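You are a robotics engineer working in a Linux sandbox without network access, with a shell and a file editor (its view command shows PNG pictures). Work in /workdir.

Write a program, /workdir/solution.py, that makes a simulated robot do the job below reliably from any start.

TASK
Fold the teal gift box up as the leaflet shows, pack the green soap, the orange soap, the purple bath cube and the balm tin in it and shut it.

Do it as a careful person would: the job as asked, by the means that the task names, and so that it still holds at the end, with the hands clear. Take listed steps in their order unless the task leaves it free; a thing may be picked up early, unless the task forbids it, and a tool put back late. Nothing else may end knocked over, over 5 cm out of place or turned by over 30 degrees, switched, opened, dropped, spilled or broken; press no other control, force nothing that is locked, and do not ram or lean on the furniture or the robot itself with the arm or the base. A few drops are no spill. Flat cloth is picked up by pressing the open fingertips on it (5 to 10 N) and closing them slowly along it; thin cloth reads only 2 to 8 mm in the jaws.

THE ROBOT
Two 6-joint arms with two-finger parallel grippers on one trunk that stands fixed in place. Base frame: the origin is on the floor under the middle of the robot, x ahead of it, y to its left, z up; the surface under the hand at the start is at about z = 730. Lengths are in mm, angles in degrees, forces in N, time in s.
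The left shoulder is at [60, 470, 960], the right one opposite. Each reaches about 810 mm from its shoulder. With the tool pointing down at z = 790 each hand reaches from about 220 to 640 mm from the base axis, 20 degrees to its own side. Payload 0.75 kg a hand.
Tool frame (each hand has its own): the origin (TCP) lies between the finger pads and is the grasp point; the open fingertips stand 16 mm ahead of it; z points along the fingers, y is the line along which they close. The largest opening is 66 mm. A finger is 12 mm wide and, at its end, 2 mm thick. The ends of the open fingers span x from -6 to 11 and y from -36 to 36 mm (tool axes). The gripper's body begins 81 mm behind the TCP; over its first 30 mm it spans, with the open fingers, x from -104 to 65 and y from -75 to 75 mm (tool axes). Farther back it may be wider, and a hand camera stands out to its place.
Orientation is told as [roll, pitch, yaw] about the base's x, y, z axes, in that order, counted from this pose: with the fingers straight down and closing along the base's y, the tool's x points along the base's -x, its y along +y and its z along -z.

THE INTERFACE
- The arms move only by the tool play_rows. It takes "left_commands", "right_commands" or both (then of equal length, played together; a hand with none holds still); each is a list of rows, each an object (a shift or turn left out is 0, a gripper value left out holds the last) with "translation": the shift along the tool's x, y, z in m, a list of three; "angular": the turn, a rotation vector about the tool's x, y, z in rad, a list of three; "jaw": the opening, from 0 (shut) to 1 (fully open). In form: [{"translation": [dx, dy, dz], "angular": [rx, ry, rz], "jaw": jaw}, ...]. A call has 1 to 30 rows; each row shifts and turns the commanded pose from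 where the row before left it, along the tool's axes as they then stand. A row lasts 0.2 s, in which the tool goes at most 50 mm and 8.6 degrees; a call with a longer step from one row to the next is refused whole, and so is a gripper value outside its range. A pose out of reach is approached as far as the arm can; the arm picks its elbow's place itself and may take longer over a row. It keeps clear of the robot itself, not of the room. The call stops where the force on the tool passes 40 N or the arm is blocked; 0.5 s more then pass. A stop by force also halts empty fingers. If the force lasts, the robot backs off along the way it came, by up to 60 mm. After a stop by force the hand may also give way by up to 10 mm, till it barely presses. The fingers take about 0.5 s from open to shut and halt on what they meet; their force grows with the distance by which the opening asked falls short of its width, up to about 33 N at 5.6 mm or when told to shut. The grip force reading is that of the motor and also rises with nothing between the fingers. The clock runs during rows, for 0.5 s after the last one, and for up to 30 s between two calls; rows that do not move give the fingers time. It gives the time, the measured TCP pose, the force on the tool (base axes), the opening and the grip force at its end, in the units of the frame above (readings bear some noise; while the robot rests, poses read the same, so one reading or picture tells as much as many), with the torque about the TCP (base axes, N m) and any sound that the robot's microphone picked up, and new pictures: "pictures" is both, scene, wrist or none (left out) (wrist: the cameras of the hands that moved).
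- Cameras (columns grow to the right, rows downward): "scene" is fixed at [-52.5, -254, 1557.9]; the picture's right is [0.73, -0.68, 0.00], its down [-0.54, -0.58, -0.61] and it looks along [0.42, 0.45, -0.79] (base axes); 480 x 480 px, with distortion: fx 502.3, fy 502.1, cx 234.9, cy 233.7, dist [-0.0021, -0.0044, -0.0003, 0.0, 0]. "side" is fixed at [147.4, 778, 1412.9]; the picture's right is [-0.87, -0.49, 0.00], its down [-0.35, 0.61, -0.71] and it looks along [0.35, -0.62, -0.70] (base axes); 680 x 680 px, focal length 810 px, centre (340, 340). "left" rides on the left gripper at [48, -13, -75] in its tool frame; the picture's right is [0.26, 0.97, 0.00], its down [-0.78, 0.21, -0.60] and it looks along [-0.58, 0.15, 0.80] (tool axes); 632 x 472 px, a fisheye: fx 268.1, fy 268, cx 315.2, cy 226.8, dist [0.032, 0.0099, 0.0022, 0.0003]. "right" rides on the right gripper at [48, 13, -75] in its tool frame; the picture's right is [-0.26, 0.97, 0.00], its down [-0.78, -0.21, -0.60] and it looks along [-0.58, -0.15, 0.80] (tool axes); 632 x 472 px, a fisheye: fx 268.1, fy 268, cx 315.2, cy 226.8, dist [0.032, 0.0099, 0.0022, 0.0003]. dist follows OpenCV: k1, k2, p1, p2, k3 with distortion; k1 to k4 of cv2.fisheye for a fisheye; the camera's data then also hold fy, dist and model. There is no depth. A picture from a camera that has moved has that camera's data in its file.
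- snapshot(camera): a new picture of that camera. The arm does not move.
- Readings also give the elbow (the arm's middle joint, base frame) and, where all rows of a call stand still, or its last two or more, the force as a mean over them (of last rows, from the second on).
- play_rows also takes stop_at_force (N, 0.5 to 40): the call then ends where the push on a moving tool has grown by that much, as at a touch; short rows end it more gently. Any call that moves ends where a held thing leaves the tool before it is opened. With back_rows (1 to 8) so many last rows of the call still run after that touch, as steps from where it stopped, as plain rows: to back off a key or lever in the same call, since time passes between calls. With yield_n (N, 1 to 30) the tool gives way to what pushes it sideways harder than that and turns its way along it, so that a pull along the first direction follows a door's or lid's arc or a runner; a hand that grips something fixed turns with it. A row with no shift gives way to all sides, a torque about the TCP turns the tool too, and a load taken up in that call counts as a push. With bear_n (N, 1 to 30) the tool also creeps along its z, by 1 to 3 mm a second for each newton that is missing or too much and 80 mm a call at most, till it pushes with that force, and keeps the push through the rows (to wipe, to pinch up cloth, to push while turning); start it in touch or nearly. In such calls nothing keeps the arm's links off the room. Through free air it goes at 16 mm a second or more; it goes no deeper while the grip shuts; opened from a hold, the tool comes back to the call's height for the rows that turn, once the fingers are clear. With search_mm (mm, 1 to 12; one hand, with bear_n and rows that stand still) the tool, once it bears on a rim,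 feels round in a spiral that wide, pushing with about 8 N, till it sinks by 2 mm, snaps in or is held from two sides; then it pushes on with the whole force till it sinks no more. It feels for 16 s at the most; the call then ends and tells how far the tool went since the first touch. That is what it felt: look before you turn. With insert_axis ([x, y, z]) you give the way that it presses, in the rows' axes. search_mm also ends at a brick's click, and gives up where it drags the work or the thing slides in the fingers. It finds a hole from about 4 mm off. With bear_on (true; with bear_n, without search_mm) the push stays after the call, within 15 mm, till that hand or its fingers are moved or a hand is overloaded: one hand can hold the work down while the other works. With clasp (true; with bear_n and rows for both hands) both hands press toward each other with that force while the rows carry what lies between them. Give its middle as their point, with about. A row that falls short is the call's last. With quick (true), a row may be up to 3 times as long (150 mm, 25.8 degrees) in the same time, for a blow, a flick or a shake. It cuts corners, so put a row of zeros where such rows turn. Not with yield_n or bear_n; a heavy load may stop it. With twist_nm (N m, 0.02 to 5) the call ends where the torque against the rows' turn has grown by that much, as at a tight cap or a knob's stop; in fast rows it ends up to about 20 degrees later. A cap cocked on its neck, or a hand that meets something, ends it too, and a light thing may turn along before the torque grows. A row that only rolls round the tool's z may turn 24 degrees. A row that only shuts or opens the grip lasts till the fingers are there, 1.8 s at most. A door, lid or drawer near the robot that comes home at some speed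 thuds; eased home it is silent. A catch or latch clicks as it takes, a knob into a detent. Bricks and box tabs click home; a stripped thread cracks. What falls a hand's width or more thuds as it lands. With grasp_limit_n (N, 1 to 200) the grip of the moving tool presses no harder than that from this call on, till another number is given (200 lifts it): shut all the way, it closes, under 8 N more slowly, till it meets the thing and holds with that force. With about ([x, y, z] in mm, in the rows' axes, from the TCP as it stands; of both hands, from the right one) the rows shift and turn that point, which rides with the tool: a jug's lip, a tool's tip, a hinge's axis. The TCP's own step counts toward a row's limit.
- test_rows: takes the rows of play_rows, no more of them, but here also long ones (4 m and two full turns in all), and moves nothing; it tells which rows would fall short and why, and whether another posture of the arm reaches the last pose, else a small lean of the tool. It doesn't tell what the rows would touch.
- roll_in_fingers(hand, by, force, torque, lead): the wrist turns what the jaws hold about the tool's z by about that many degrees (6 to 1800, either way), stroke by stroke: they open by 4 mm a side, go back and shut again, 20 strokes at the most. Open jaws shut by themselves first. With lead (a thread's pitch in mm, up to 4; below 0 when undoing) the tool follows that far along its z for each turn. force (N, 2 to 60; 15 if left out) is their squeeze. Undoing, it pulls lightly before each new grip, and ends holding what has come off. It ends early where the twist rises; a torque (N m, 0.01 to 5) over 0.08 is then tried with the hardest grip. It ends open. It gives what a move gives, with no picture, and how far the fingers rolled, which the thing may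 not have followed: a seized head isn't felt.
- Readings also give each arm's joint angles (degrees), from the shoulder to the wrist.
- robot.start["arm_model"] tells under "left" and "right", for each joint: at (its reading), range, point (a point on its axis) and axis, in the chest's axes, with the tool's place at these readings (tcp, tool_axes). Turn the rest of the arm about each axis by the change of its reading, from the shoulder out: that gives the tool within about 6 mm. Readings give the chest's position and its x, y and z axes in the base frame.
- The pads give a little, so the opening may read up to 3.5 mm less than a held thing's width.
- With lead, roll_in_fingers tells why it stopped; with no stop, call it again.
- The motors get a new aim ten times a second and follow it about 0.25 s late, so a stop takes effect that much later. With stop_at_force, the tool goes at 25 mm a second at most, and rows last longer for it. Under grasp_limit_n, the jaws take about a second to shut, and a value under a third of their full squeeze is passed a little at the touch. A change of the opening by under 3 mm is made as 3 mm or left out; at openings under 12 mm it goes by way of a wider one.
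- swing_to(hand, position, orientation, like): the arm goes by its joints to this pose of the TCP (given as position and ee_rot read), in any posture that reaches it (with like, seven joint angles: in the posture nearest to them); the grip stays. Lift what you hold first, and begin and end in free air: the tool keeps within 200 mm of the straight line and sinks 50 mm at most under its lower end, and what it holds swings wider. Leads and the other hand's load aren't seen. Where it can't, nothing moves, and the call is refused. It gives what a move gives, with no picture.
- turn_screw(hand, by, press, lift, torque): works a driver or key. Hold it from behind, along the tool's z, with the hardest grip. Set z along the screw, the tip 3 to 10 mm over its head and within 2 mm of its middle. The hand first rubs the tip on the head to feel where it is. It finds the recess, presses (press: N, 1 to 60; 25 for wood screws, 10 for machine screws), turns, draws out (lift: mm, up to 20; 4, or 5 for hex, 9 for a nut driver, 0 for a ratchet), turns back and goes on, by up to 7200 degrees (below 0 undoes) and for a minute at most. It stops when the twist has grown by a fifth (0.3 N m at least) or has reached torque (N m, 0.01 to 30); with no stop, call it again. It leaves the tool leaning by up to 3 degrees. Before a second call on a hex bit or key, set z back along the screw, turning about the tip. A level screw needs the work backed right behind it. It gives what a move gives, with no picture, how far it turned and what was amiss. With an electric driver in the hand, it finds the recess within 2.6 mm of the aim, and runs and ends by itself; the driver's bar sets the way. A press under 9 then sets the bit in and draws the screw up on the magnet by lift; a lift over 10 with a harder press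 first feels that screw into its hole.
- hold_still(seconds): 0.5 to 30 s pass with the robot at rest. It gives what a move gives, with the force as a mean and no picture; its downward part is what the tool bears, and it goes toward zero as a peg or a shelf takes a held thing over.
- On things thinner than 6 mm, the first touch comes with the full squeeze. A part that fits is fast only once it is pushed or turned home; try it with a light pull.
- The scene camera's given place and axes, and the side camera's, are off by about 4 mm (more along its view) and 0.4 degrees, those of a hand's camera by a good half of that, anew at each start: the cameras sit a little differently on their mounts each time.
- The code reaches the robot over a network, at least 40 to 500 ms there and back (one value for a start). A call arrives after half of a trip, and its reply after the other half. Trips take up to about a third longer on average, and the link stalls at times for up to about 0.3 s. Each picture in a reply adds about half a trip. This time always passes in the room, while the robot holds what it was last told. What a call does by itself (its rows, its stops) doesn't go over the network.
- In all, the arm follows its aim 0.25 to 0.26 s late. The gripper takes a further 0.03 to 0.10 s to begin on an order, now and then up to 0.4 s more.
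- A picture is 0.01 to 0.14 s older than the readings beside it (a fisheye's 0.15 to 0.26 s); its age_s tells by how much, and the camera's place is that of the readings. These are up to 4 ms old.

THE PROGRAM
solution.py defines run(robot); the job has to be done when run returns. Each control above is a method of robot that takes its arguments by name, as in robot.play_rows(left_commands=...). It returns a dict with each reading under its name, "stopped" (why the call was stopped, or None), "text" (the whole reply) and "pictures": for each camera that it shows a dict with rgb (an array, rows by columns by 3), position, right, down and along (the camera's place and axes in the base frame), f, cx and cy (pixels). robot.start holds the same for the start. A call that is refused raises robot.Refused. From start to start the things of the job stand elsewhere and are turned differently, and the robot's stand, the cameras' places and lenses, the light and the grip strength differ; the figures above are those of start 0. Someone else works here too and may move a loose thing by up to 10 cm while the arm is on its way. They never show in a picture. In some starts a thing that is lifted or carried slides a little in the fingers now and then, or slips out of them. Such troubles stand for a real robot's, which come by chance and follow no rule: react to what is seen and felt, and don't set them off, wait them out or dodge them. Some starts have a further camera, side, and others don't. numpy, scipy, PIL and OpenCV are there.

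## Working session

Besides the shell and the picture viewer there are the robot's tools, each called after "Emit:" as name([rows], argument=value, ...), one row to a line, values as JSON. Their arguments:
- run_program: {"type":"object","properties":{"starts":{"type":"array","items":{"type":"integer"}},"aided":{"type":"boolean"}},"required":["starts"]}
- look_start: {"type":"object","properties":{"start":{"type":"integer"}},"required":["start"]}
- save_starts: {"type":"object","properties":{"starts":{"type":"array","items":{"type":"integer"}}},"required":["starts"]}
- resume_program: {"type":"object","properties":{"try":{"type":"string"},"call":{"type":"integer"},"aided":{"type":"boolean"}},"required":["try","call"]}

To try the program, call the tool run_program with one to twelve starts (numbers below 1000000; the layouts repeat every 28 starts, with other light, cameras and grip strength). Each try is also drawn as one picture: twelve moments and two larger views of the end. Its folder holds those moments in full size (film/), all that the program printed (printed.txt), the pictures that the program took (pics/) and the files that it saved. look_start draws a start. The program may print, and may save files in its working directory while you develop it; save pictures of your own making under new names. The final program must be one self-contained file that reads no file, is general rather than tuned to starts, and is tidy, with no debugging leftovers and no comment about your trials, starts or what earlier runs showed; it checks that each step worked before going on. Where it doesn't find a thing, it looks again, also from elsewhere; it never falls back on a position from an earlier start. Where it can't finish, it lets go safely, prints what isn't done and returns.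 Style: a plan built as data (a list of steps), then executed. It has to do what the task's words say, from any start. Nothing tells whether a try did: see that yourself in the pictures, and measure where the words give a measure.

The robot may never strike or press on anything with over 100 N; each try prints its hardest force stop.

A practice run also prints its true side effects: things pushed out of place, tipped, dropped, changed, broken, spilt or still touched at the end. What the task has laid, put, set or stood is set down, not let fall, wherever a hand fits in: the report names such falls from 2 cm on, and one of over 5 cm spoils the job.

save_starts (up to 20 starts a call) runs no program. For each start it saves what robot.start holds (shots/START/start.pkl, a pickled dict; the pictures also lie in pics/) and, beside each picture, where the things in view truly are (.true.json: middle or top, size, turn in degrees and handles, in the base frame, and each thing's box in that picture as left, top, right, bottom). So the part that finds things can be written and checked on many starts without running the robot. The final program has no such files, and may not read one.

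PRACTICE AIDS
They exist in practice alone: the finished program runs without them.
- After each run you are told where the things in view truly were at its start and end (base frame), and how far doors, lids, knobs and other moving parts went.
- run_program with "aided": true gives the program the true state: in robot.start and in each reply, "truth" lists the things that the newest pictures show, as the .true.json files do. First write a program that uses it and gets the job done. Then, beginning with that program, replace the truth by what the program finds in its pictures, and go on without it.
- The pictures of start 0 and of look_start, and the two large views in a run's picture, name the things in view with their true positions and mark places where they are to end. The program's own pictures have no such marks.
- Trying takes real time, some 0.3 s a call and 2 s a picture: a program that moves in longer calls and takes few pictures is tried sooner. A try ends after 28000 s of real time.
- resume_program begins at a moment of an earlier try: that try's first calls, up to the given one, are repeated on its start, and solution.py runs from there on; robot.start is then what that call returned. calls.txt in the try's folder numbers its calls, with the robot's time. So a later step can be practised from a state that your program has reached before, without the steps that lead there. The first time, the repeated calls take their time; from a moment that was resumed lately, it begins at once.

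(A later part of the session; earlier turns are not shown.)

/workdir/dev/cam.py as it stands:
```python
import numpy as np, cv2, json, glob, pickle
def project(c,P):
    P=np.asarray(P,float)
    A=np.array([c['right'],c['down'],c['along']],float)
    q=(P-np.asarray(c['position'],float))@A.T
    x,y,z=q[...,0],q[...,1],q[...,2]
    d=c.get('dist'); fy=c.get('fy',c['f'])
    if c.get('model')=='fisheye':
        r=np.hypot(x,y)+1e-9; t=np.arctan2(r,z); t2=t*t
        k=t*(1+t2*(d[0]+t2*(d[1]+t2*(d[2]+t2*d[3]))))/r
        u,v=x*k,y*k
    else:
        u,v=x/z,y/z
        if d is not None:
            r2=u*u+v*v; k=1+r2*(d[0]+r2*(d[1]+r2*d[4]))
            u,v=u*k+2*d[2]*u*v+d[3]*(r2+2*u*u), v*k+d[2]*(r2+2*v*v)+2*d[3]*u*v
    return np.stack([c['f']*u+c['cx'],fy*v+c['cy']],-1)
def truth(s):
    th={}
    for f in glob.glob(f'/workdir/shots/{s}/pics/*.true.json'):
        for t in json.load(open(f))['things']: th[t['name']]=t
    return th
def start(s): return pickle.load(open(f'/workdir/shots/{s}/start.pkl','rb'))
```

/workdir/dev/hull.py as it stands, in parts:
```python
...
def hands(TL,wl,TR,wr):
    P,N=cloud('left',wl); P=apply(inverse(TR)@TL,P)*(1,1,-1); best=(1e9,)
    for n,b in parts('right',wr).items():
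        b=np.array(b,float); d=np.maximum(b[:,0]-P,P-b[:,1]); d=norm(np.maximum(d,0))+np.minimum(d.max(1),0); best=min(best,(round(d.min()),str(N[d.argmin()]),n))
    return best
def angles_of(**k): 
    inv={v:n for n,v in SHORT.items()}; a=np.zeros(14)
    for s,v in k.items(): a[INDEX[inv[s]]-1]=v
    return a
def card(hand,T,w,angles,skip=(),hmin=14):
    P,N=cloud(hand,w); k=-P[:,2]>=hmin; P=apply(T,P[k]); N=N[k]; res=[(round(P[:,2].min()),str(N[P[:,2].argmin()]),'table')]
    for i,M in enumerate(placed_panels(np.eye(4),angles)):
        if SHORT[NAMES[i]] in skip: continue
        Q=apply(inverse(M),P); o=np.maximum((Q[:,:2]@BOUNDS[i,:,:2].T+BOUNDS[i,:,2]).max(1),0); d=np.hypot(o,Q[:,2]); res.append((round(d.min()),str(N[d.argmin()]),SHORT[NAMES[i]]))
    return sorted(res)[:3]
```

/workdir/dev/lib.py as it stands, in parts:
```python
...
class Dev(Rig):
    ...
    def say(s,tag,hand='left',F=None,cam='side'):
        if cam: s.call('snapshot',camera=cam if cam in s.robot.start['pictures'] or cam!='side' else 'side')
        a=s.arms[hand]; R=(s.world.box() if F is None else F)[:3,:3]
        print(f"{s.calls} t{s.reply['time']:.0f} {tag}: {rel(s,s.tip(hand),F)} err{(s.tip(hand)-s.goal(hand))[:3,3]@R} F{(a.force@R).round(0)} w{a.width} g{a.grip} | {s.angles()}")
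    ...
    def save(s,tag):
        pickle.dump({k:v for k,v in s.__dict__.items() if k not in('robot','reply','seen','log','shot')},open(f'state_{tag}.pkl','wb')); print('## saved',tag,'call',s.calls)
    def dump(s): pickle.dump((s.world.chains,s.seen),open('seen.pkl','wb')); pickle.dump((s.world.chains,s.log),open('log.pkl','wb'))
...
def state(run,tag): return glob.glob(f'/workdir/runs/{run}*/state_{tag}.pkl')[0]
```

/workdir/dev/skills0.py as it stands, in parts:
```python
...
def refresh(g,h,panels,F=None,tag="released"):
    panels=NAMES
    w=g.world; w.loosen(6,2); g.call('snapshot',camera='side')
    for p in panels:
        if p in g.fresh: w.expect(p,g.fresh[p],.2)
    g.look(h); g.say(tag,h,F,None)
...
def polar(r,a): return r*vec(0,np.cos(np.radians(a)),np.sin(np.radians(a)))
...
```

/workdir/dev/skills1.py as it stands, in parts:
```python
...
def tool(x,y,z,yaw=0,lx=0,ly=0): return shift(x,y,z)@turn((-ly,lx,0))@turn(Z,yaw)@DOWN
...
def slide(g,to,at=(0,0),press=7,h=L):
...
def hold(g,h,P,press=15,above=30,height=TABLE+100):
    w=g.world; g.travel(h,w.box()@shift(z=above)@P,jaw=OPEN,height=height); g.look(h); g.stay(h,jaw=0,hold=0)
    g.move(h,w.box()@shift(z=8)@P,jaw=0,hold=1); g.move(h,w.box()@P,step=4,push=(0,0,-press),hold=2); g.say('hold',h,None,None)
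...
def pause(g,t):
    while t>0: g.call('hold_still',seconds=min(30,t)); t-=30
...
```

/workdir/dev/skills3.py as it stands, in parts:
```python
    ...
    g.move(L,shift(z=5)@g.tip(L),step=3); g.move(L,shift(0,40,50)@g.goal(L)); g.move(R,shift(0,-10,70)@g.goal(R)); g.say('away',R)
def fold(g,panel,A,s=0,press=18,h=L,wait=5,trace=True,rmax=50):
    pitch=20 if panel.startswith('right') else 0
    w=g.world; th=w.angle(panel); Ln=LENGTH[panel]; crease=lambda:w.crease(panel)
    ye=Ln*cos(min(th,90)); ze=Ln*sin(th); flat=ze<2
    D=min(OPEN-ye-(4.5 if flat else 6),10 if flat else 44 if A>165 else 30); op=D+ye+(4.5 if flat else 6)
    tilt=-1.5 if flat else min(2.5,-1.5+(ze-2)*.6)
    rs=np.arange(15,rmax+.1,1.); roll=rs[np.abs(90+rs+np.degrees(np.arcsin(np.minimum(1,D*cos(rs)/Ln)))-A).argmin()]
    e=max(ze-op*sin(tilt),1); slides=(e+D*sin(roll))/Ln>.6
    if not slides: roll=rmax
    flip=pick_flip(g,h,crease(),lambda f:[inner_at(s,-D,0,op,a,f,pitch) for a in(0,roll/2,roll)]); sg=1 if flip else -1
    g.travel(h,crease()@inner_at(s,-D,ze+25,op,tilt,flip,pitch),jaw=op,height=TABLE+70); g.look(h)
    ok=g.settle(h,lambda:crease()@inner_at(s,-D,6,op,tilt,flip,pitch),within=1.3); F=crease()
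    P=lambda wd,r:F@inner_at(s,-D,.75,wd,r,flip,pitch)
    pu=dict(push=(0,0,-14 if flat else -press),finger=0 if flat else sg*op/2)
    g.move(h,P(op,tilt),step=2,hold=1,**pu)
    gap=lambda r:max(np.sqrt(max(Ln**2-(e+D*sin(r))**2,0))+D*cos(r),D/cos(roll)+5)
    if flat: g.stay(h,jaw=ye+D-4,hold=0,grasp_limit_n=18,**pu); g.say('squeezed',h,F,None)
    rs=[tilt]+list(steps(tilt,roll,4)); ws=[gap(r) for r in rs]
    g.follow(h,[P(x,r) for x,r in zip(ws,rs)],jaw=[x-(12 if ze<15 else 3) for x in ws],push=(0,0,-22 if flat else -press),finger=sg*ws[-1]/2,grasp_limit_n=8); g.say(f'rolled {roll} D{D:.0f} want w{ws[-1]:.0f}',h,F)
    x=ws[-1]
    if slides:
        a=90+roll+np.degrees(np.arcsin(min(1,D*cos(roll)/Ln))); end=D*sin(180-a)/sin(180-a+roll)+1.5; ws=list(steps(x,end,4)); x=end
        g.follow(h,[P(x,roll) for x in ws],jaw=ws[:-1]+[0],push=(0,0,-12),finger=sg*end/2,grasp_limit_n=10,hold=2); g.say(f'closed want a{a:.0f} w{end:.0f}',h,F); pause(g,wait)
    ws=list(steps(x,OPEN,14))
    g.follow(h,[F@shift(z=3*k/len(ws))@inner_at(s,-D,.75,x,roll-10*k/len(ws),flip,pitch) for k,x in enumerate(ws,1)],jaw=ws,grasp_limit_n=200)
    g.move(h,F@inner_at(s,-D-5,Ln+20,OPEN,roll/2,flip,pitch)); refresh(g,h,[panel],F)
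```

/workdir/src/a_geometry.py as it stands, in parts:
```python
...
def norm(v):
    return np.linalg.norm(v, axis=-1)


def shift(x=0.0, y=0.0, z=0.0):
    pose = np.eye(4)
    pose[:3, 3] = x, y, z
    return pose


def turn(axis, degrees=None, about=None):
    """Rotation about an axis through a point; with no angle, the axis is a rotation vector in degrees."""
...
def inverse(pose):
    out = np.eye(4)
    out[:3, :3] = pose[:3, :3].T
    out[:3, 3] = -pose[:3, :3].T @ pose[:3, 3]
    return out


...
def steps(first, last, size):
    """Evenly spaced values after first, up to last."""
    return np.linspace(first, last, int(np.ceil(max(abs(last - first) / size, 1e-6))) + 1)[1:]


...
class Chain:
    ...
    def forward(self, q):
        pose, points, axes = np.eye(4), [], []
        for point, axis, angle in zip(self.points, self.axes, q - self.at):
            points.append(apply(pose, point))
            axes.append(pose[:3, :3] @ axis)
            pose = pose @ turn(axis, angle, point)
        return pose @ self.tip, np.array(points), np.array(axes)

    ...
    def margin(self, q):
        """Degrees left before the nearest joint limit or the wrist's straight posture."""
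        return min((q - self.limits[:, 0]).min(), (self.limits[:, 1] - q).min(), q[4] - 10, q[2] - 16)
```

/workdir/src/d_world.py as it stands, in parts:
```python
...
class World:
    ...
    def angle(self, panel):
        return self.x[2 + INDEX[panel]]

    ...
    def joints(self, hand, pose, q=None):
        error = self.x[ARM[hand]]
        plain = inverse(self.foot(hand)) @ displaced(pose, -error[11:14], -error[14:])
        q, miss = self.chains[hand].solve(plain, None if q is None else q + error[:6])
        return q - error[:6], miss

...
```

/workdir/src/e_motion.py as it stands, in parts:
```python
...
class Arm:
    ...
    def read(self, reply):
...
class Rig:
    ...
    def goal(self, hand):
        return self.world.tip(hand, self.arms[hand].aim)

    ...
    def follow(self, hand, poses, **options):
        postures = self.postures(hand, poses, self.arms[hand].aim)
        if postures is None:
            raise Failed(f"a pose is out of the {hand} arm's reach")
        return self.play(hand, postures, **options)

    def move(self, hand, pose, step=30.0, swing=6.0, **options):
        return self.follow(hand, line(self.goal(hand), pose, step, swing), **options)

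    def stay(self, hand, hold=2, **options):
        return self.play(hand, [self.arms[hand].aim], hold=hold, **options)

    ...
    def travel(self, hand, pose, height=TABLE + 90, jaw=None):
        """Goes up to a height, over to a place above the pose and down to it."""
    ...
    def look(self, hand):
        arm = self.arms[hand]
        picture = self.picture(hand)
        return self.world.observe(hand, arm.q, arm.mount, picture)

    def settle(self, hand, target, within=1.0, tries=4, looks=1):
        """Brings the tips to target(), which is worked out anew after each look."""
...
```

View /workdir/runs/034_start19/film.png

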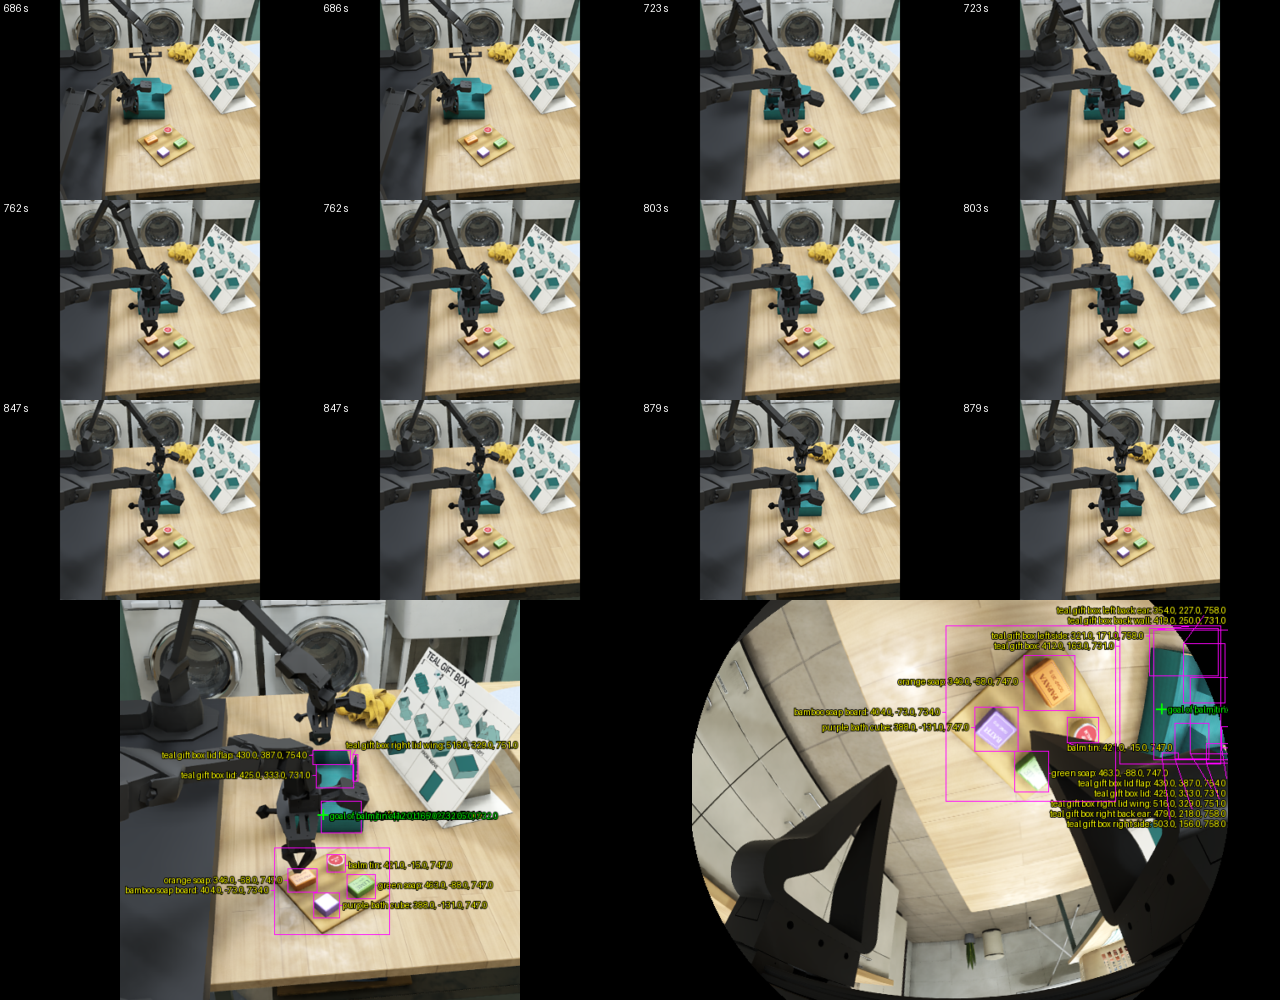

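```bash
cd /workdir; cat > /tmp/t.py <<'E'
import sys; sys.path.insert(0,'/workdir/dev')
from skills3 import *
d=pickle.load(open(state('034','k'),'rb')); w=d['world']
def ik(h,T):
    q,m=w.joints(h,T); return f"{q.round(0)} miss{m:.0f} mar{w.chains[h].margin(q):.0f}"
for c in((350,200),(330,215)):
  B=shift(*c,TABLE+.75); print(c)
  for lx in(0,10):
    H=tool(-20,-53,54,0,lx,-45); print(' hold',lx,ik(R,B@H))
  H=tool(-20,-53,54,0,10,-45)
  for sx in(1,-1):
   for yaw in(90,-90):
    print(' wing',sx,yaw)
    for a in(0,45,70,90):
        P=turn(X,a,vec(0,59.6,0))@tool(sx*87.3,183,30,yaw,0,30)
        print('   ',a,ik(L,B@P),hands(P,2,H,0),card(L,P,2,angles_of(rs=90,ls=90,rfe=90,lfe=90,rbe=85,lbe=85,fw=90,wt=90,iw=90,bw=a,flap=103,rlw=90,llw=90),skip=('rlw' if sx>0 else 'llw',))[:2])
  for yaw in(0,180,90,-90):
    print(' push',yaw)
    for ab,ly in((45,55),(90,50),(135,30),(180,10)):
        bw=min(ab,90); p=vec(0,59.6,0)+polar(54,bw)+polar(85,ab)+polar(2,ab-90)
        P=tool(*p,yaw,0,ly); print('   ',ab,ik(L,B@P),hands(P,0,H,0))
print(w.chains['left'].limits)
E
python3 /tmp/t.py
```

```text
(350, 200)
 hold 0 [60. 54. 65. 49. 27. 22.] miss0 mar16
 hold 10 [57. 59. 57. 52. 39. 23.] miss0 mar11
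 wing 1 90
    0 [ -3.  30. 114.  39.  47.  53.] miss0 mar37 (238, 'stalk', 'rail') [(5, 'f1_24', 'flap'), (36, 'f1_14', 'lid')]
    45 [ 29.  24.  99. -19.  65. 124.] miss0 mar46 (114, 'stalk', 'rail') [(5, 'f1_24', 'flap'), (36, 'f1_14', 'lid')]
    70 [ 42.  39.  78. -33.  93. 137.] miss0 mar31 (48, 'rail', 'rail') [(5, 'f1_24', 'flap'), (36, 'f1_14', 'lid')]
    90 [ 49.  59.  51. -44. 116. 135.] miss0 mar10 (-18, 'rail', 'rail') [(5, 'f1_24', 'flap'), (36, 'f1_14', 'lid')]
 wing 1 -90
    0 [  -2.   30.  114.   39.   47. -126.] miss0 mar37 (195, 'block', 'rail') [(9, 'f-1_24', 'flap'), (38, 'f-1_14', 'lid')]
    45 [ 29.  24.  99. -19.  66. -55.] miss0 mar46 (50, 'block', 'rail') [(9, 'f-1_24', 'flap'), (38, 'f-1_14', 'lid')]
    70 [ 43.  40.  76. -33.  93. -43.] miss0 mar30 (8, 'block', 'block') [(9, 'f-1_24', 'flap'), (38, 'f-1_14', 'lid')]
    90 [ 50.  60.  50. -44. 117. -45.] miss0 mar9 (-22, 'block', 'block') [(9, 'f-1_24', 'flap'), (38, 'f-1_14', 'lid')]
 wing -1 90
    0 [ -6.  14. 152.  57.  34.  25.] miss0 mar24 (235, 'stalk', 'f1_0') [(5, 'f-1_24', 'flap'), (36, 'f-1_14', 'lid')]
    45 [ 45.   2. 133. -17.  57. 142.] miss0 mar33 (108, 'stalk', 'rail') [(5, 'f-1_24', 'flap'), (36, 'f-1_14', 'lid')]
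    70 [ 60.  21. 110. -23.  86. 156.] miss0 mar19 (36, 'stalk', 'rail') [(5, 'f-1_24', 'flap'), (36, 'f-1_14', 'lid')]
    90 [ 65.  40.  89. -27. 108. 159.] miss0 mar16 (-17, 'rail', 'rail') [(5, 'f-1_24', 'flap'), (36, 'f-1_14', 'lid')]
 wing -1 -90
    0 [  -4.   13.  152.   57.   34. -153.] miss0 mar22 (199, 'block', 'rail') [(9, 'f1_24', 'flap'), (38, 'f1_14', 'lid')]
    45 [ 46.   3. 132. -17.  57. -37.] miss0 mar46 (55, 'block', 'rail') [(9, 'f1_24', 'flap'), (38, 'f1_14', 'lid')]
    70 [ 60.  22. 109. -23.  86. -24.] miss0 mar40 (-4, 'block', 'stalk') [(9, 'f1_24', 'flap'), (38, 'f1_14', 'lid')]
    90 [ 66.  41.  88. -27. 108. -21.] miss0 mar18 (-17, 'rail', 'rail') [(9, 'f1_24', 'flap'), (38, 'f1_14', 'lid')]
 push 0
    45 [-12.  21. 132.  58.  65. -61.] miss0 mar46 (212, 'f-1_0', 'f1_0')
    90 [  9.  10. 132.  64.  55. -42.] miss0 mar45 (125, 'f-1_0', 'rail')
    135 [ 30.  12. 122.  39.  39.  -4.] miss0 mar29 (64, 'f-1_36', 'rail')
    180 [ 42.  24. 110.   7.  40.  32.] miss0 mar30 (-15, 'rail', 'rail')
 push 180
    45 [-12.  20. 133.  59.  64. 118.] miss0 mar45 (212, 'f1_0', 'f1_0')
    90 [ 10.   9. 133.  64.  54. 137.] miss0 mar38 (125, 'f1_0', 'rail')
    135 [ 31.  11. 124.  40.  38. 176.] miss0 mar-1 (65, 'f1_36', 'rail')
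    180 [  43.   24.  112.    7.   39. -147.] miss0 mar28 (-15, 'rail', 'rail')
 push 90
    45 [-12.  21. 132.  58.  64.  28.] miss0 mar46 (211, 'f1_0', 'f1_0')
    90 [  9.  10. 133.  64.  55.  47.] miss0 mar45 (124, 'f-1_0', 'rail')
    135 [ 30.  11. 123.  40.  39.  85.] miss0 mar29 (66, 'f-1_0', 'f1_50')
    180 [ 42.  24. 112.   8.  39. 122.] miss0 mar29 (-6, 'stalk', 'rail')
 push -90
    45 [ -11.   20.  133.   58.   64. -151.] miss0 mar24 (211, 'f-1_0', 'f1_0')
    90 [  10.    9.  132.   64.   54. -132.] miss0 mar43 (123, 'f1_0', 'rail')
    135 [ 31.  11. 122.  39.  39. -94.] miss0 mar29 (64, 'f1_36', 'rail')
    180 [ 43.  24. 110.   7.  40. -57.] miss0 mar30 (-13, 'block', 'rail')
(330, 215)
 hold 0 [63. 55. 64. 47. 25. 26.] miss0 mar15
 hold 10 [60. 59. 56. 51. 38. 26.] miss0 mar11
 wing 1 90
    0 [ -5.  28. 118.  40.  46.  49.] miss0 mar36 (238, 'stalk', 'rail') [(5, 'f1_24', 'flap'), (36, 'f1_14', 'lid')]
    45 [ 28.  20. 106. -19.  63. 124.] miss0 mar50 (114, 'stalk', 'rail') [(5, 'f1_24', 'flap'), (36, 'f1_14', 'lid')]
    70 [ 43.  35.  86. -33.  90. 139.] miss0 mar35 (48, 'rail', 'rail') [(5, 'f1_24', 'flap'), (36, 'f1_14', 'lid')]
    90 [ 50.  53.  63. -42. 112. 140.] miss0 mar14 (-18, 'rail', 'rail') [(5, 'f1_24', 'flap'), (36, 'f1_14', 'lid')]
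 wing 1 -90
    0 [  -4.   27.  119.   40.   46. -130.] miss0 mar36 (195, 'block', 'rail') [(9, 'f-1_24', 'flap'), (38, 'f-1_14', 'lid')]
    45 [ 29.  21. 105. -19.  63. -55.] miss0 mar49 (50, 'block', 'rail') [(9, 'f-1_24', 'flap'), (38, 'f-1_14', 'lid')]
    70 [ 43.  36.  85. -32.  90. -41.] miss0 mar34 (8, 'block', 'block') [(9, 'f-1_24', 'flap'), (38, 'f-1_14', 'lid')]
    90 [ 50.  54.  62. -42. 112. -40.] miss0 mar14 (-22, 'block', 'block') [(9, 'f-1_24', 'flap'), (38, 'f-1_14', 'lid')]
 wing -1 90
    0 [-11.  12. 155.  56.  34.  21.] miss0 mar23 (235, 'stalk', 'f1_0') [(5, 'f-1_24', 'flap'), (36, 'f-1_14', 'lid')]
    45 [ 46.  -2. 138. -17.  56. 143.] miss0 mar32 (108, 'stalk', 'rail') [(5, 'f-1_24', 'flap'), (36, 'f-1_14', 'lid')]
    70 [ 61.  18. 115. -23.  84. 158.] miss0 mar17 (36, 'stalk', 'rail') [(5, 'f-1_24', 'flap'), (36, 'f-1_14', 'lid')]
    90 [ 67.  37.  95. -25. 105. 161.] miss0 mar14 (-17, 'rail', 'rail') [(5, 'f-1_24', 'flap'), (36, 'f-1_14', 'lid')]
 wing -1 -90
    0 [  -9.   11.  156.   56.   34. -157.] miss0 mar18 (199, 'block', 'rail') [(9, 'f1_24', 'flap'), (38, 'f1_14', 'lid')]
    45 [ 47.  -1. 137. -17.  56. -36.] miss0 mar41 (55, 'block', 'rail') [(9, 'f1_24', 'flap'), (38, 'f1_14', 'lid')]
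    70 [ 62.  19. 114. -22.  84. -22.] miss0 mar42 (-4, 'block', 'stalk') [(9, 'f1_24', 'flap'), (38, 'f1_14', 'lid')]
    90 [ 67.  38.  94. -25. 105. -19.] miss0 mar21 (-17, 'rail', 'rail') [(9, 'f1_24', 'flap'), (38, 'f1_14', 'lid')]
 push 0
    45 [-15.  19. 135.  56.  65. -64.] miss0 mar43 (212, 'f-1_0', 'f1_0')
    90 [  7.   7. 136.  63.  55. -45.] miss0 mar42 (125, 'f-1_0', 'rail')
    135 [ 29.   8. 128.  41.  38.  -7.] miss0 mar28 (64, 'f-1_36', 'rail')
    180 [ 43.  21. 116.   8.  37.  32.] miss0 mar27 (-15, 'rail', 'rail')
 push 180
    45 [-16.  19. 137.  56.  65. 115.] miss0 mar41 (212, 'f1_0', 'f1_0')
    90 [  7.   6. 138.  64.  55. 135.] miss0 mar40 (125, 'f1_0', 'rail')
    135 [ 30.   7. 129.  41.  37. 173.] miss0 mar2 (65, 'f1_36', 'rail')
    180 [  43.   20.  118.    8.   36. -147.] miss0 mar26 (-15, 'rail', 'rail')
 push 90
    45 [-16.  20. 136.  56.  65.  25.] miss0 mar42 (211, 'f1_0', 'f1_0')
    90 [  7.   7. 137.  64.  55.  44.] miss0 mar41 (124, 'f-1_0', 'rail')
    135 [ 29.   8. 129.  42.  38.  82.] miss0 mar28 (66, 'f-1_0', 'f1_50')
    180 [ 43.  21. 118.   8.  36. 122.] miss0 mar26 (-6, 'stalk', 'rail')
 push -90
    45 [ -15.   18.  136.   56.   65. -154.] miss0 mar21 (211, 'f-1_0', 'f1_0')
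    90 [   8.    6.  137.   63.   55. -134.] miss0 mar41 (123, 'f1_0', 'rail')
    135 [ 30.   8. 128.  41.  38. -96.] miss0 mar28 (64, 'f1_36', 'rail')
    180 [ 43.  21. 116.   8.  37. -57.] miss0 mar27 (-13, 'block', 'rail')
[[-175.  175.]
 [-104.   70.]
 [   2.  178.]
 [-175.  175.]
 [-105.  126.]
 [-175.  175.]]
```

```bash
cd /workdir; python3 - <<'E'
s=open('dev/skills3.py').read()
s=s.replace("finger=sg*end/2,grasp_limit_n=10","finger=sg*end/2,grasp_limit_n=20").replace("press=18,h=L","press=15,h=L").replace("-22 if flat else -press","-19 if flat else -press")
s+='''
def raise_back(g,to=68,sx=1):
    w=g.world; a0=w.angle('back wall')
    P=lambda a,out=0:w.box()@turn(X,a,vec(0,59.6,0))@tool(sx*87.3,183,30,90,0,28)@shift(z=-out)
    g.travel(L,P(a0,50),jaw=40,height=TABLE+110); g.look(L); g.settle(L,lambda:P(a0,22),within=2,looks=0); g.move(L,P(a0),step=8,hold=1)
    g.stay(L,jaw=0,hold=3,grasp_limit_n=12); g.say('pinched')
    for b0,b1 in((a0,35),(35,to)): g.follow(L,[P(a) for a in steps(b0,b1,5)],hold=1); g.say(f'back {b1}')
    pause(g,4); rest=.57*to-2
    g.follow(L,[P(a) for a in steps(to,rest,6)]); g.stay(L,jaw=26,hold=1,grasp_limit_n=200); g.move(L,P(rest,55)); g.say('let go')
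def behind(g,ab,r=85,off=2,ly=None,s=0):
    p=vec(s,59.6,0)+polar(53.9,min(ab,90))+polar(r,ab)+polar(off,ab-90)
    return g.world.box()@tool(*p,90,0,np.interp(ab,(45,90,135,180),(55,48,30,8)) if ly is None else ly)
'''
open('dev/skills3.py','w').write(s)
E
cat > solution.py <<'E'
import sys; sys.path.insert(0,'/workdir/dev')
from skills3 import *
def run(robot):
    g=Dev(robot,state('034','k')); w=g.world
    try:
        fold(g,'right lid wing',152,rmax=35); fold(g,'lid flap',175,rmax=30)
        slide(g,(340,205)); g.save('l')
        g.move(L,shift(0,120,0)@g.goal(L))
        hold(g,R,tool(-20,-56,54.5,0,10,-45),press=10)
        raise_back(g); refresh(g,L,[]); g.save('m')
        a=w.angle('back wall')
        g.move(L,shift(0,0,30)@g.goal(L)); g.travel(L,behind(g,a,112,25),jaw=0,height=TABLE+200); g.say('behind')
        g.follow(L,[behind(g,x,np.interp(x,(50,80),(105,85)),np.interp(x,(40,90),(14,3))) for x in [a]+list(steps(a,90,5))],hold=1); g.say('90')
        for a0,a1 in((90,120),(120,145)):
            g.follow(L,[behind(g,x,85,3) for x in steps(a0,a1,5)],hold=1); g.say(f'{a1}')
        g.save('n')
        g.follow(L,[behind(g,x,85,2) for x in steps(145,162,4)],hold=1); g.say('162')
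        g.move(R,shift(0,-40,40)@g.goal(R)); g.say('holder gone')
        g.follow(L,[behind(g,x,85,2) for x in steps(162,180,4)],hold=1); g.say('180')
        g.stay(L,push=-8*Z,hold=4); g.say('pressed')
        g.move(L,shift(z=5)@g.goal(L),step=2); g.move(L,shift(0,60,90)@g.goal(L)); g.say('away'); pause(g,10); g.say('later')
    finally: g.dump()
E
python3 dev/mock.py 19 runs/034_start19/state_k.pkl 2>&1 | tail -8 | cut -c1-130
```

```text
638 t85 145: [  1.5  -9.5 106.3] [-0.3 25.1 89.8] err[ 1.5 -1.2  1.2] F[0. 0. 0.] w0.0 g0.0 | (rs=89) (ls=89) (rfe=90) (lfe=90) (r
## saved n call 638
640 t87 162: [  1.  -21.8  83.2] [-0.1 16.8 89.9] err[ 1.  -1.2  1.2] F[0. 0. 0.] w0.0 g0.0 | (rs=89) (ls=89) (rfe=90) (lfe=90) (r
642 t88 holder gone: [  1.  -21.8  83.2] [-0.1 16.8 89.9] err[ 1.  -1.2  1.2] F[0. 0. 0.] w0.0 g0.0 | (rs=89) (ls=89) (rfe=90) (lf
644 t90 180: [  0.6 -26.4  57. ] [-0.   7.9 89.9] err[ 0.6 -1.   1.1] F[0. 0. 0.] w0.0 g0.0 | (rs=89) (ls=89) (rfe=90) (lfe=90) (r
646 t91 pressed: [ -4.  -22.5  50.2] [ 0.9  7.  89.9] err[-4.   2.9 -5.7] F[0. 0. 0.] w0.0 g0.0 | (rs=89) (ls=89) (rfe=90) (lfe=90
649 t94 away: [ -3.5  35.3 162.5] [-1.4  8.6 89.7] err[ 1.2  0.9 11.6] F[0. 0. 0.] w0.0 g0.0 | (rs=89) (ls=89) (rfe=90) (lfe=90) (
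651 t94 later: [ -3.5  35.3 162.5] [-1.4  8.6 89.7] err[ 1.2  0.9 11.6] F[0. 0. 0.] w0.0 g0.0 | (rs=89) (ls=89) (rfe=90) (lfe=90) 
```

Emit:
resume_program(try="034_start19", call=567, aided=true)

```text
start 19: the program ran to its end; ended at 1027 s after 97 calls; force stops 4, the hardest at 52 N; side effects: none; picture: runs/035_start19/film.png
truly, at the start (base frame, mm): teal gift box middle [380.0, 225.0, 731.0], turned -8.0 degrees; green soap middle [463.0, -88.0, 747.0], turned -146.0 degrees; teal gift box inside top [380.0, 226.0, 732.0], turned -8.0 degrees; orange soap middle [346.0, -58.0, 747.0], turned -153.0 degrees; purple bath cube middle [388.0, -131.0, 747.0], turned -144.0 degrees; balm tin middle [421.0, -15.0, 747.0], turned -150.0 degrees; teal gift box front wall middle [368.0, 139.0, 731.0], turned to -0.0 degrees (shut 90.0, open 0.0); teal gift box wall top middle [364.0, 110.0, 731.0], turned to -0.0 degrees (shut 90.0, open 0.0); teal gift box inner wall middle [360.0, 81.0, 731.0], turned to 0.0 degrees (shut 90.0, open 0.0); teal gift box right front ear middle [485.0, 123.0, 731.0], turned to -0.0 degrees (shut 90.0, open 0.0); teal gift box right side middle [497.0, 209.0, 731.0], turned to -0.0 degrees (shut 90.0, open 0.0); teal gift box left front ear middle [251.0, 155.0, 731.0], turned to -0.0 degrees (shut 90.0, open 0.0); teal gift box left side middle [263.0, 241.0, 731.0], turned to -0.0 degrees (shut 90.0, open 0.0); teal gift box back wall middle [392.0, 311.0, 731.0], turned to -0.0 degrees (shut 90.0, open 0.0); bamboo soap board middle [404.0, -73.0, 734.0], turned -150.0 degrees; teal gift box right back ear middle [508.0, 294.0, 731.0], turned to 0.0 degrees (shut 90.0, open 0.0)
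truly, at the end (base frame, mm): teal gift box middle [321.0, 81.0, 731.0], turned 0.0 degrees; green soap middle [464.0, -96.0, 747.0], turned -148.0 degrees; teal gift box inside top [321.0, 82.0, 732.0], turned 0.0 degrees; orange soap middle [348.0, -63.0, 747.0], turned -155.0 degrees; purple bath cube middle [388.0, -137.0, 747.0], turned -146.0 degrees; balm tin middle [424.0, -22.0, 747.0], turned -152.0 degrees; teal gift box lid flap middle [320.0, 203.0, 873.0], turned to 101.5 degrees (shut 90.0, open 0.0); teal gift box lid middle [320.0, 204.0, 817.0], turned to 27.0 degrees (shut 90.0, open 0.0); teal gift box wall top middle [321.0, 23.0, 785.0], turned to 89.8 degrees (shut 90.0, open 0.0); teal gift box back wall middle [320.0, 161.0, 748.0], turned to 39.7 degrees (shut 90.0, open 0.0); teal gift box right back ear middle [383.0, 139.0, 758.0], turned to 87.1 degrees (shut 90.0, open 0.0); teal gift box left back ear middle [258.0, 139.0, 758.0], turned to 87.4 degrees (shut 90.0, open 0.0); teal gift box inner wall middle [321.0, 26.0, 758.0], turned to 89.5 degrees (shut 90.0, open 0.0); teal gift box right lid wing middle [411.0, 187.0, 828.0], turned to 81.7 degrees (shut 90.0, open 0.0); teal gift box front wall middle [321.0, 21.0, 758.0], turned to 89.5 degrees (shut 90.0, open 0.0); teal gift box left lid wing middle [233.0, 186.0, 828.0], turned to 91.9 degrees (shut 90.0, open 0.0)
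truly, parts that move: teal gift box front wall turns from 90 (shut) to 0 (open) degrees: -0 at the start, -0 to 90.5 on the way, 89.5 at the end; teal gift box wall top turns from 90 (shut) to 0 (open) degrees: -0 at the start, -0 to 90.4 on the way, 89.8 at the end; teal gift box inner wall turns from 90 (shut) to 0 (open) degrees: 0 at the start, 0 to 125.9 on the way, 89.5 at the end; teal gift box right front ear turns from 90 (shut) to 0 (open) degrees: -0 at the start, -0 to 90.1 on the way, 89.6 at the end; teal gift box right side turns from 90 (shut) to 0 (open) degrees: -0 at the start, -0 to 89.3 on the way, 89.3 at the end; teal gift box left front ear turns from 90 (shut) to 0 (open) degrees: -0 at the start, -0 to 90.1 on the way, 89.6 at the end; teal gift box left side turns from 90 (shut) to 0 (open) degrees: -0 at the start, -0 to 89.3 on the way, 89.3 at the end; teal gift box back wall turns from 90 (shut) to 0 (open) degrees: -0 at the start, -2.5 to 90.5 on the way, 39.7 at the end
ssed its limit at 52 N (the readings are from after the stop); the commanded pose is now the measured one {}
645 t1000 behind: [ 11.1 225.3  24.8] [ 1.6 55.9 94.3] err[0. 0. 0.] F[-2. -3.  9.] w0.0 g0.0 | rs=89 ls=89 (rfe=90) (lfe=90) (rbe=87) lbe=87 fw=90 wt=90 iw=89 flap=100 rlw=82 llw=92 box 346 204 731 y-9 t0
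!! 646 stopped in row 3 (left hand): the force on the tool passed its limit at 52 N (the readings are from after the stop); the commanded pose is now the measured one {}
647 t1001 90: [ 10.5 225.2  22.7] [ 2.  55.2 94.3] err[0. 0. 0.] F[-2. -3.  8.] w0.0 g0.0 | rs=89 ls=89 (rfe=90) (lfe=90) (rbe=87) lbe=87 fw=90 wt=90 iw=89 flap=100 rlw=82 llw=92 box 346 204 731 y-9 t0
649 t1004 120: [ -6.4  22.9 121. ] [ 0.3 34.8 89.2] err[-6.4  3.2 -8. ] F[-7.  4. -0.] w0.0 g0.1 | (rs=89) ls=89 (rfe=90) (lfe=90) (rbe=87) lbe=90 fw=90 wt=90 iw=89 bw=90 lid=31 flap=100 rlw=82 llw=92 box 346 205 733 y-8 t2
651 t1006 145: [-7.1 -4.9 99.8] [-0.4 24.  88.9] err[-7.1  3.4 -5.3] F[-8.  5.  3.] w0.0 g0.1 | (rs=89) ls=89 (rfe=90) (lfe=90) rbe=88 lbe=88 (fw=90) wt=90 iw=90 bw=62 lid=16 flap=100 rlw=82 llw=92 box 324 91 731 y1 t0
## saved n call 651
653 t1008 162: [ -5.9 -16.8  76.1] [-0.4 15.4 89.3] err[-5.9  3.8 -5.9] F[-7.  5.  2.] w0.0 g0.1 | (rs=89) ls=89 (rfe=90) (lfe=90) rbe=88 lbe=88 (fw=90) wt=90 iw=90 bw=70 lid=17 flap=100 rlw=82 llw=92 box 323 90 731 y1 t0
655 t1009 holder gone: [ -5.6 -17.3  76.2] [-0.4 15.3 89.2] err[-5.6  3.4 -5.8] F[-7.  5.  2.] w0.0 g0.0 | (rs=89) (ls=89) (rfe=90) (lfe=90) rbe=88 lbe=88 fw=90 wt=90 iw=90 bw=70 lid=17 flap=102 rlw=82 llw=92 box 323 90 731 y1 t0
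657 t1011 180: [ -2.7 -21.4  58. ] [-0.9  7.  89.6] err[-2.7  4.   2.1] F[-10.  10.  14.] w0.0 g0.0 | (rs=89) (ls=89) (rfe=90) (lfe=90) rbe=88 lbe=88 fw=90 wt=90 iw=90 bw=62 lid=40 flap=117 rlw=82 llw=92 box 323 90 731 y1 t0
659 t1013 pressed: [ -5.6 -18.2  48.3] [ 0.   5.9 89.7] err[-5.6  7.2 -7.6] F[-0.  3.  6.] w0.0 g0.0 | (rs=89) (ls=89) (rfe=90) (lfe=90) rbe=87 lbe=87 fw=90 wt=90 iw=90 bw=45 lid=58 flap=115 rlw=82 llw=92 box 321 81 731 y0 t0
662 t1016 away: [-12.5  35.1 151.8] [-1.   7.1 89. ] err[-4.3  1.   0.9] F[ 9. -5. -1.] w0.0 g0.1 | (rs=89) (ls=89) (rfe=90) (lfe=90) rbe=87 lbe=87 fw=90 wt=90 iw=90 bw=40 lid=27 flap=102 rlw=82 llw=92 box 321 81 731 y0 t0
664 t1027 later: [-14.1  36.8 152.6] [-0.9  7.  89. ] err[-5.9  2.7  1.7] F[ 4. -2. -2.] w0.0 g0.0 | (rs=89) (ls=89) (rfe=90) (lfe=90) rbe=87 lbe=87 fw=90 wt=90 iw=90 bw=40 lid=27 flap=102 rlw=82 llw=92 box 321 81 731 y0 t0
```

```bash
cd /workdir; cat > dev/pr.sh <<'E'
#!/bin/bash
sed -E 's/\(?(rs|ls)=89\)? //g; s/\(?(rfe|lfe|fw|wt|iw)=(89|90)\)? //g; s/\(?(rbe|lbe)=8[4-9]\)? //g; s/; the commanded pose is now the measured one//; s/\(the readings are from after the stop\)//; s/  +/ /g; s/\[ /[/g' runs/$1*/printed.txt | cut -c1-230
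E
chmod +x dev/pr.sh; dev/pr.sh 035 | head -24; ls runs/035_start19/pics | grep side | tr '\n' ' '
```

```text
resumed 567
577 t893 rolled 28.0 D30 want w39: [0.2 -14.3 12.1] [29.3 16.7 10.5] err[0.8 -1.7 1.3] F[3. 6. 5.] w37.0 g0.0 | flap=94 rlw=101 llw=92 box 412 163 731 y-5 t0
579 t896 closed want a152 w18: [1.4 -17.1 13.6] [30.9 16.1 10.4] err[1.4 4.8 8.5] F[0. 7. 7.] w1.1 g25.4 | flap=94 rlw=122 llw=92 box 407 161 731 y-3 t0
584 t904 released: [-3.4 -2.1 78.4] [14.9 19.5 5. ] err[-3.4 0.9 3.1] F[-1. -2. -6.] w65.9 g0.0 | flap=94 rlw=82 llw=92 box 406 163 731 y-3 t0
591 t916 rolled 30.0 D44 want w56: [-3. -21.2 14.1] [29.1 0.3 0.3] err[-2.8 -1. -0.7] F[-9. 4. 21.] w50.7 g0.1 | flap=101 rlw=82 llw=92 box 406 163 731 y-3 t0
593 t920 closed want a175 w9: [-2.3 -34.1 4.5] [30.4 0.3 0.7] err[-2.3 6.1 1.5] F[-13. 9. 24.] w10.7 g18.5 | flap=168 rlw=82 llw=92 box 407 166 731 y-3 t0
598 t929 released: [0.5 -15.9 77.4] [14.9 -0.3 -0.2] err[0.5 1.2 2.2] F[-1. 0. -6.] w65.9 g0.1 | flap=101 rlw=82 llw=92 box 411 153 731 y-4 t0
slide (340, 205) [374.7 178.2 -6.2] (flap=101) (rlw=82) llw=92 box 372 183 731 y-6 t0
slide (340, 205) [357.3 190.1 -7.5] (flap=101) (rlw=82) llw=92 box 354 196 731 y-8 t0
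slide (340, 205) [348.2 197. -8.3] (flap=101) (rlw=82) (llw=92) box 345 203 731 y-8 t0
## saved l call 619
625 t969 hold: [-20.6 -55.7 57.6] [45.4 8.4 4.3] err[-0.6 0.3 3.1] F[-2. -5. 14.] w0.0 g18.1 | flap=100 (rlw=82) llw=92 box 345 203 731 y-8 t0
631 t979 pinched: [86.7 180.9 28.4] [0.3 28.5 90.1] err[-0.6 -2. -1.8] F[-0. 1. 6.] w1.5 g13.8 | flap=100 rlw=88 (llw=92) box 346 203 731 y-8 t0
633 t982 back 35: [84.5 145.4 93.5] [0.1 -7.2 90.3] err[-3.1 2.2 -2. ] F[-9. 5. 0.] w1.1 g13.6 | lid=1 flap=100 rlw=89 (llw=92) box 346 204 732 y-8 t1
635 t984 back 68: [85.3 82.1 124.5] [-0.1 -40.3 90.8] err[-2. 4.1 -1.2] F[-11. 9. 0.] w1.1 g13.4 | lid=2 flap=100 rlw=89 (llw=92) box 346 204 732 y-8 t1
640 t993 let go: [85.9 134.4 153.7] [-0.3 -8.4 89.9] err[-1.4 2.3 1.4] F[-1. 1. -6.] w26.3 g0.1 | (lid=2) flap=100 rlw=82 (llw=92) box 346 204 731 y-9 t0
642 t993 released: [87.2 133. 154.8] [-0.3 -8.4 89.4] err[0.8 1.4 2.1] F[-1. 1. -6.] w26.3 g0.1 | flap=100 rlw=82 (llw=92) box 346 204 731 y-9 t0
## saved m call 642
!! 644 stopped in row 23 (left hand): the force on the tool passed its limit at 52 N {}
645 t1000 behind: [11.1 225.3 24.8] [1.6 55.9 94.3] err[0. 0. 0.] F[-2. -3. 9.] w0.0 g0.0 | flap=100 rlw=82 llw=92 box 346 204 731 y-9 t0
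!! 646 stopped in row 3 (left hand): the force on the tool passed its limit at 52 N {}
647 t1001 90: [10.5 225.2 22.7] [2. 55.2 94.3] err[0. 0. 0.] F[-2. -3. 8.] w0.0 g0.0 | flap=100 rlw=82 llw=92 box 346 204 731 y-9 t0
649 t1004 120: [-6.4 22.9 121. ] [0.3 34.8 89.2] err[-6.4 3.2 -8. ] F[-7. 4. -0.] w0.0 g0.1 | lbe=90 bw=90 lid=31 flap=100 rlw=82 llw=92 box 346 205 733 y-8 t2
651 t1006 145: [-7.1 -4.9 99.8] [-0.4 24. 88.9] err[-7.1 3.4 -5.3] F[-8. 5. 3.] w0.0 g0.1 | bw=62 lid=16 flap=100 rlw=82 llw=92 box 324 91 731 y1 t0
646_side.json 646_side.png 648_side.json 648_side.png 652_side.json 652_side.png 660_side.json 660_side.png 662_side.json 662_side.png 666_side.json 666_side.png 701_side.json 701_side.png 703_side.json 703_side.png 705_side.json 705_side.png 711_side.json 711_side.png 712_side.json 712_side.png 716_side.json 716_side.png 718_side.json 718_side.png 720_side.json 720_side.png 722_side.json 722_side.png 724_side.json 724_side.png 726_side.json 726_side.png 728_side.json 728_side.png 730_side.json 730_side.png 733_side.json 733_side.png 735_side.json 735_side.png 
```

```bash
cd /workdir; cat > /tmp/t.py <<'E'
import sys; sys.path.insert(0,'/workdir/dev')
from skills3 import *
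np.set_printoptions(precision=2)
for hand in HANDS:
  D=[];T=[];Q=[];W=[];E=[]
  for f in sorted(glob.glob('runs/0*/log.pkl')):
    ch,log=pickle.load(open(f,'rb'))
    for l in log:
        if l['hand']!=hand or 'M' not in l or norm(l['cmd']-l['q'])<.01: continue
        tip,pts,ax=ch[hand].forward(l['q']); tcp=(tip@inverse(TIP))[:3,3]
        tau=-(np.cross(ax,tcp-pts)@l['F']/1000+ax@l['M'])
        D.append(l['cmd']-l['q']);T.append(tau);Q.append(l['q']);W.append(l['way']);E.append(l['aim']-l['q'])
  D,T,Q,W,E=map(np.array,(D,T,Q,W,E)); print(hand,len(D))
  for j in range(6):
    A=np.c_[T[:,j],np.ones(len(D))]; k=np.ones(len(D),bool)
    for _ in range(4):
        c=np.linalg.lstsq(A[k],D[k,j],rcond=None)[0]; r=D[:,j]-A@c; k=np.abs(r)<3*r[k].std()
    fr=(np.abs(W[:,j])>.9)
    print(j,'K',(1/c[0]).round(2),'bias',c[1].round(2),'res',r[k].std().round(3),k.mean().round(2),'tau*way pct',np.percentile((T[:,j]*W[:,j])[fr],(10,25,50,75,90)),'corr q',np.array([np.corrcoef(r[k],Q[k,i])[0,1] for i in range(6)]))
E
python3 /tmp/t.py
```

```text
Traceback (most recent call last):
  File "/tmp/t.py", line 7, in <module>
    ch,log=pickle.load(open(f,'rb'))
    ^^^^^^
ValueError: too many values to unpack (expected 2)
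```

```bash
cd /workdir; sed -i 's/    ch,log=pickle.load(open(f,.rb.))/    z=pickle.load(open(f,"rb"))\n    if not isinstance(z,tuple) or len(z)!=2: continue\n    ch,log=z/' /tmp/t.py; python3 /tmp/t.py
```

```text
Traceback (most recent call last):
  File "/tmp/t.py", line 11, in <module>
    if l['hand']!=hand or 'M' not in l or norm(l['cmd']-l['q'])<.01: continue
       ~^^^^^^^^
TypeError: string indices must be integers, not 'str'
```

```bash
cd /workdir; sed -i "s#runs/0\*/log.pkl')):#runs/0*/log.pkl'))[-14:]:#" /tmp/t.py; python3 /tmp/t.py
```

```text
left 449
0 K 4.3 bias 0.02 res 0.2 0.99 tau*way pct [-0.46 -0.16  0.12  0.39  1.02] corr q [ 0.08 -0.05  0.01 -0.26  0.    0.22]
1 K 3.63 bias -0.28 res 0.715 0.95 tau*way pct [-0.64  0.25  1.55  2.46  6.56] corr q [-0.19 -0.1   0.2   0.01 -0.16 -0.13]
2 K 6.84 bias 0.03 res 0.317 0.95 tau*way pct [-0.29  1.17  1.9   2.96  3.68] corr q [ 0.07  0.24 -0.12  0.18 -0.02  0.01]
3 K 1.84 bias -0.08 res 0.452 0.98 tau*way pct [-0.52 -0.22 -0.02  0.13  0.37] corr q [ 0.41  0.07 -0.04  0.08  0.04  0.06]
4 K 9.88 bias -0.08 res 0.514 0.99 tau*way pct [-1.99 -0.87 -0.13  0.62  1.57] corr q [-0.02 -0.25  0.08 -0.08  0.02  0.06]
5 K 0.31 bias 0.04 res 0.444 0.98 tau*way pct [-0.06 -0.04 -0.    0.04  0.09] corr q [-0.22 -0.11  0.01 -0.22  0.06  0.07]
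right 175
0 K -26.05 bias 0.14 res 0.128 0.97 tau*way pct [-0.88 -0.59 -0.08  0.38  0.82] corr q [ 0.3   0.23 -0.11  0.04 -0.27  0.06]
1 K 3.78 bias -0.35 res 0.8 1.0 tau*way pct [-0.68  0.24  1.16  2.46 11.65] corr q [ 0.17  0.16 -0.12  0.1   0.   -0.06]
2 K 8.42 bias 0.05 res 0.516 0.99 tau*way pct [-6.18 -0.79  1.63  2.7   3.69] corr q [-0.22  0.08  0.11  0.23 -0.46 -0.2 ]
3 K 1.32 bias 0.53 res 0.604 0.94 tau*way pct [-0.35 -0.21 -0.12  0.05  0.25] corr q [ 0.09  0.22  0.04  0.23 -0.47 -0.16]
4 K 12.21 bias 0.03 res 0.362 0.99 tau*way pct [-2.34 -1.75  0.09  1.14  2.22] corr q [-0.01 -0.13  0.14  0.02 -0.08 -0.03]
5 K 0.39 bias -0.55 res 0.687 0.95 tau*way pct [-0.07 -0.05 -0.03  0.03  0.08] corr q [ 0.08 -0.04 -0.21 -0.25  0.49  0.22]
```

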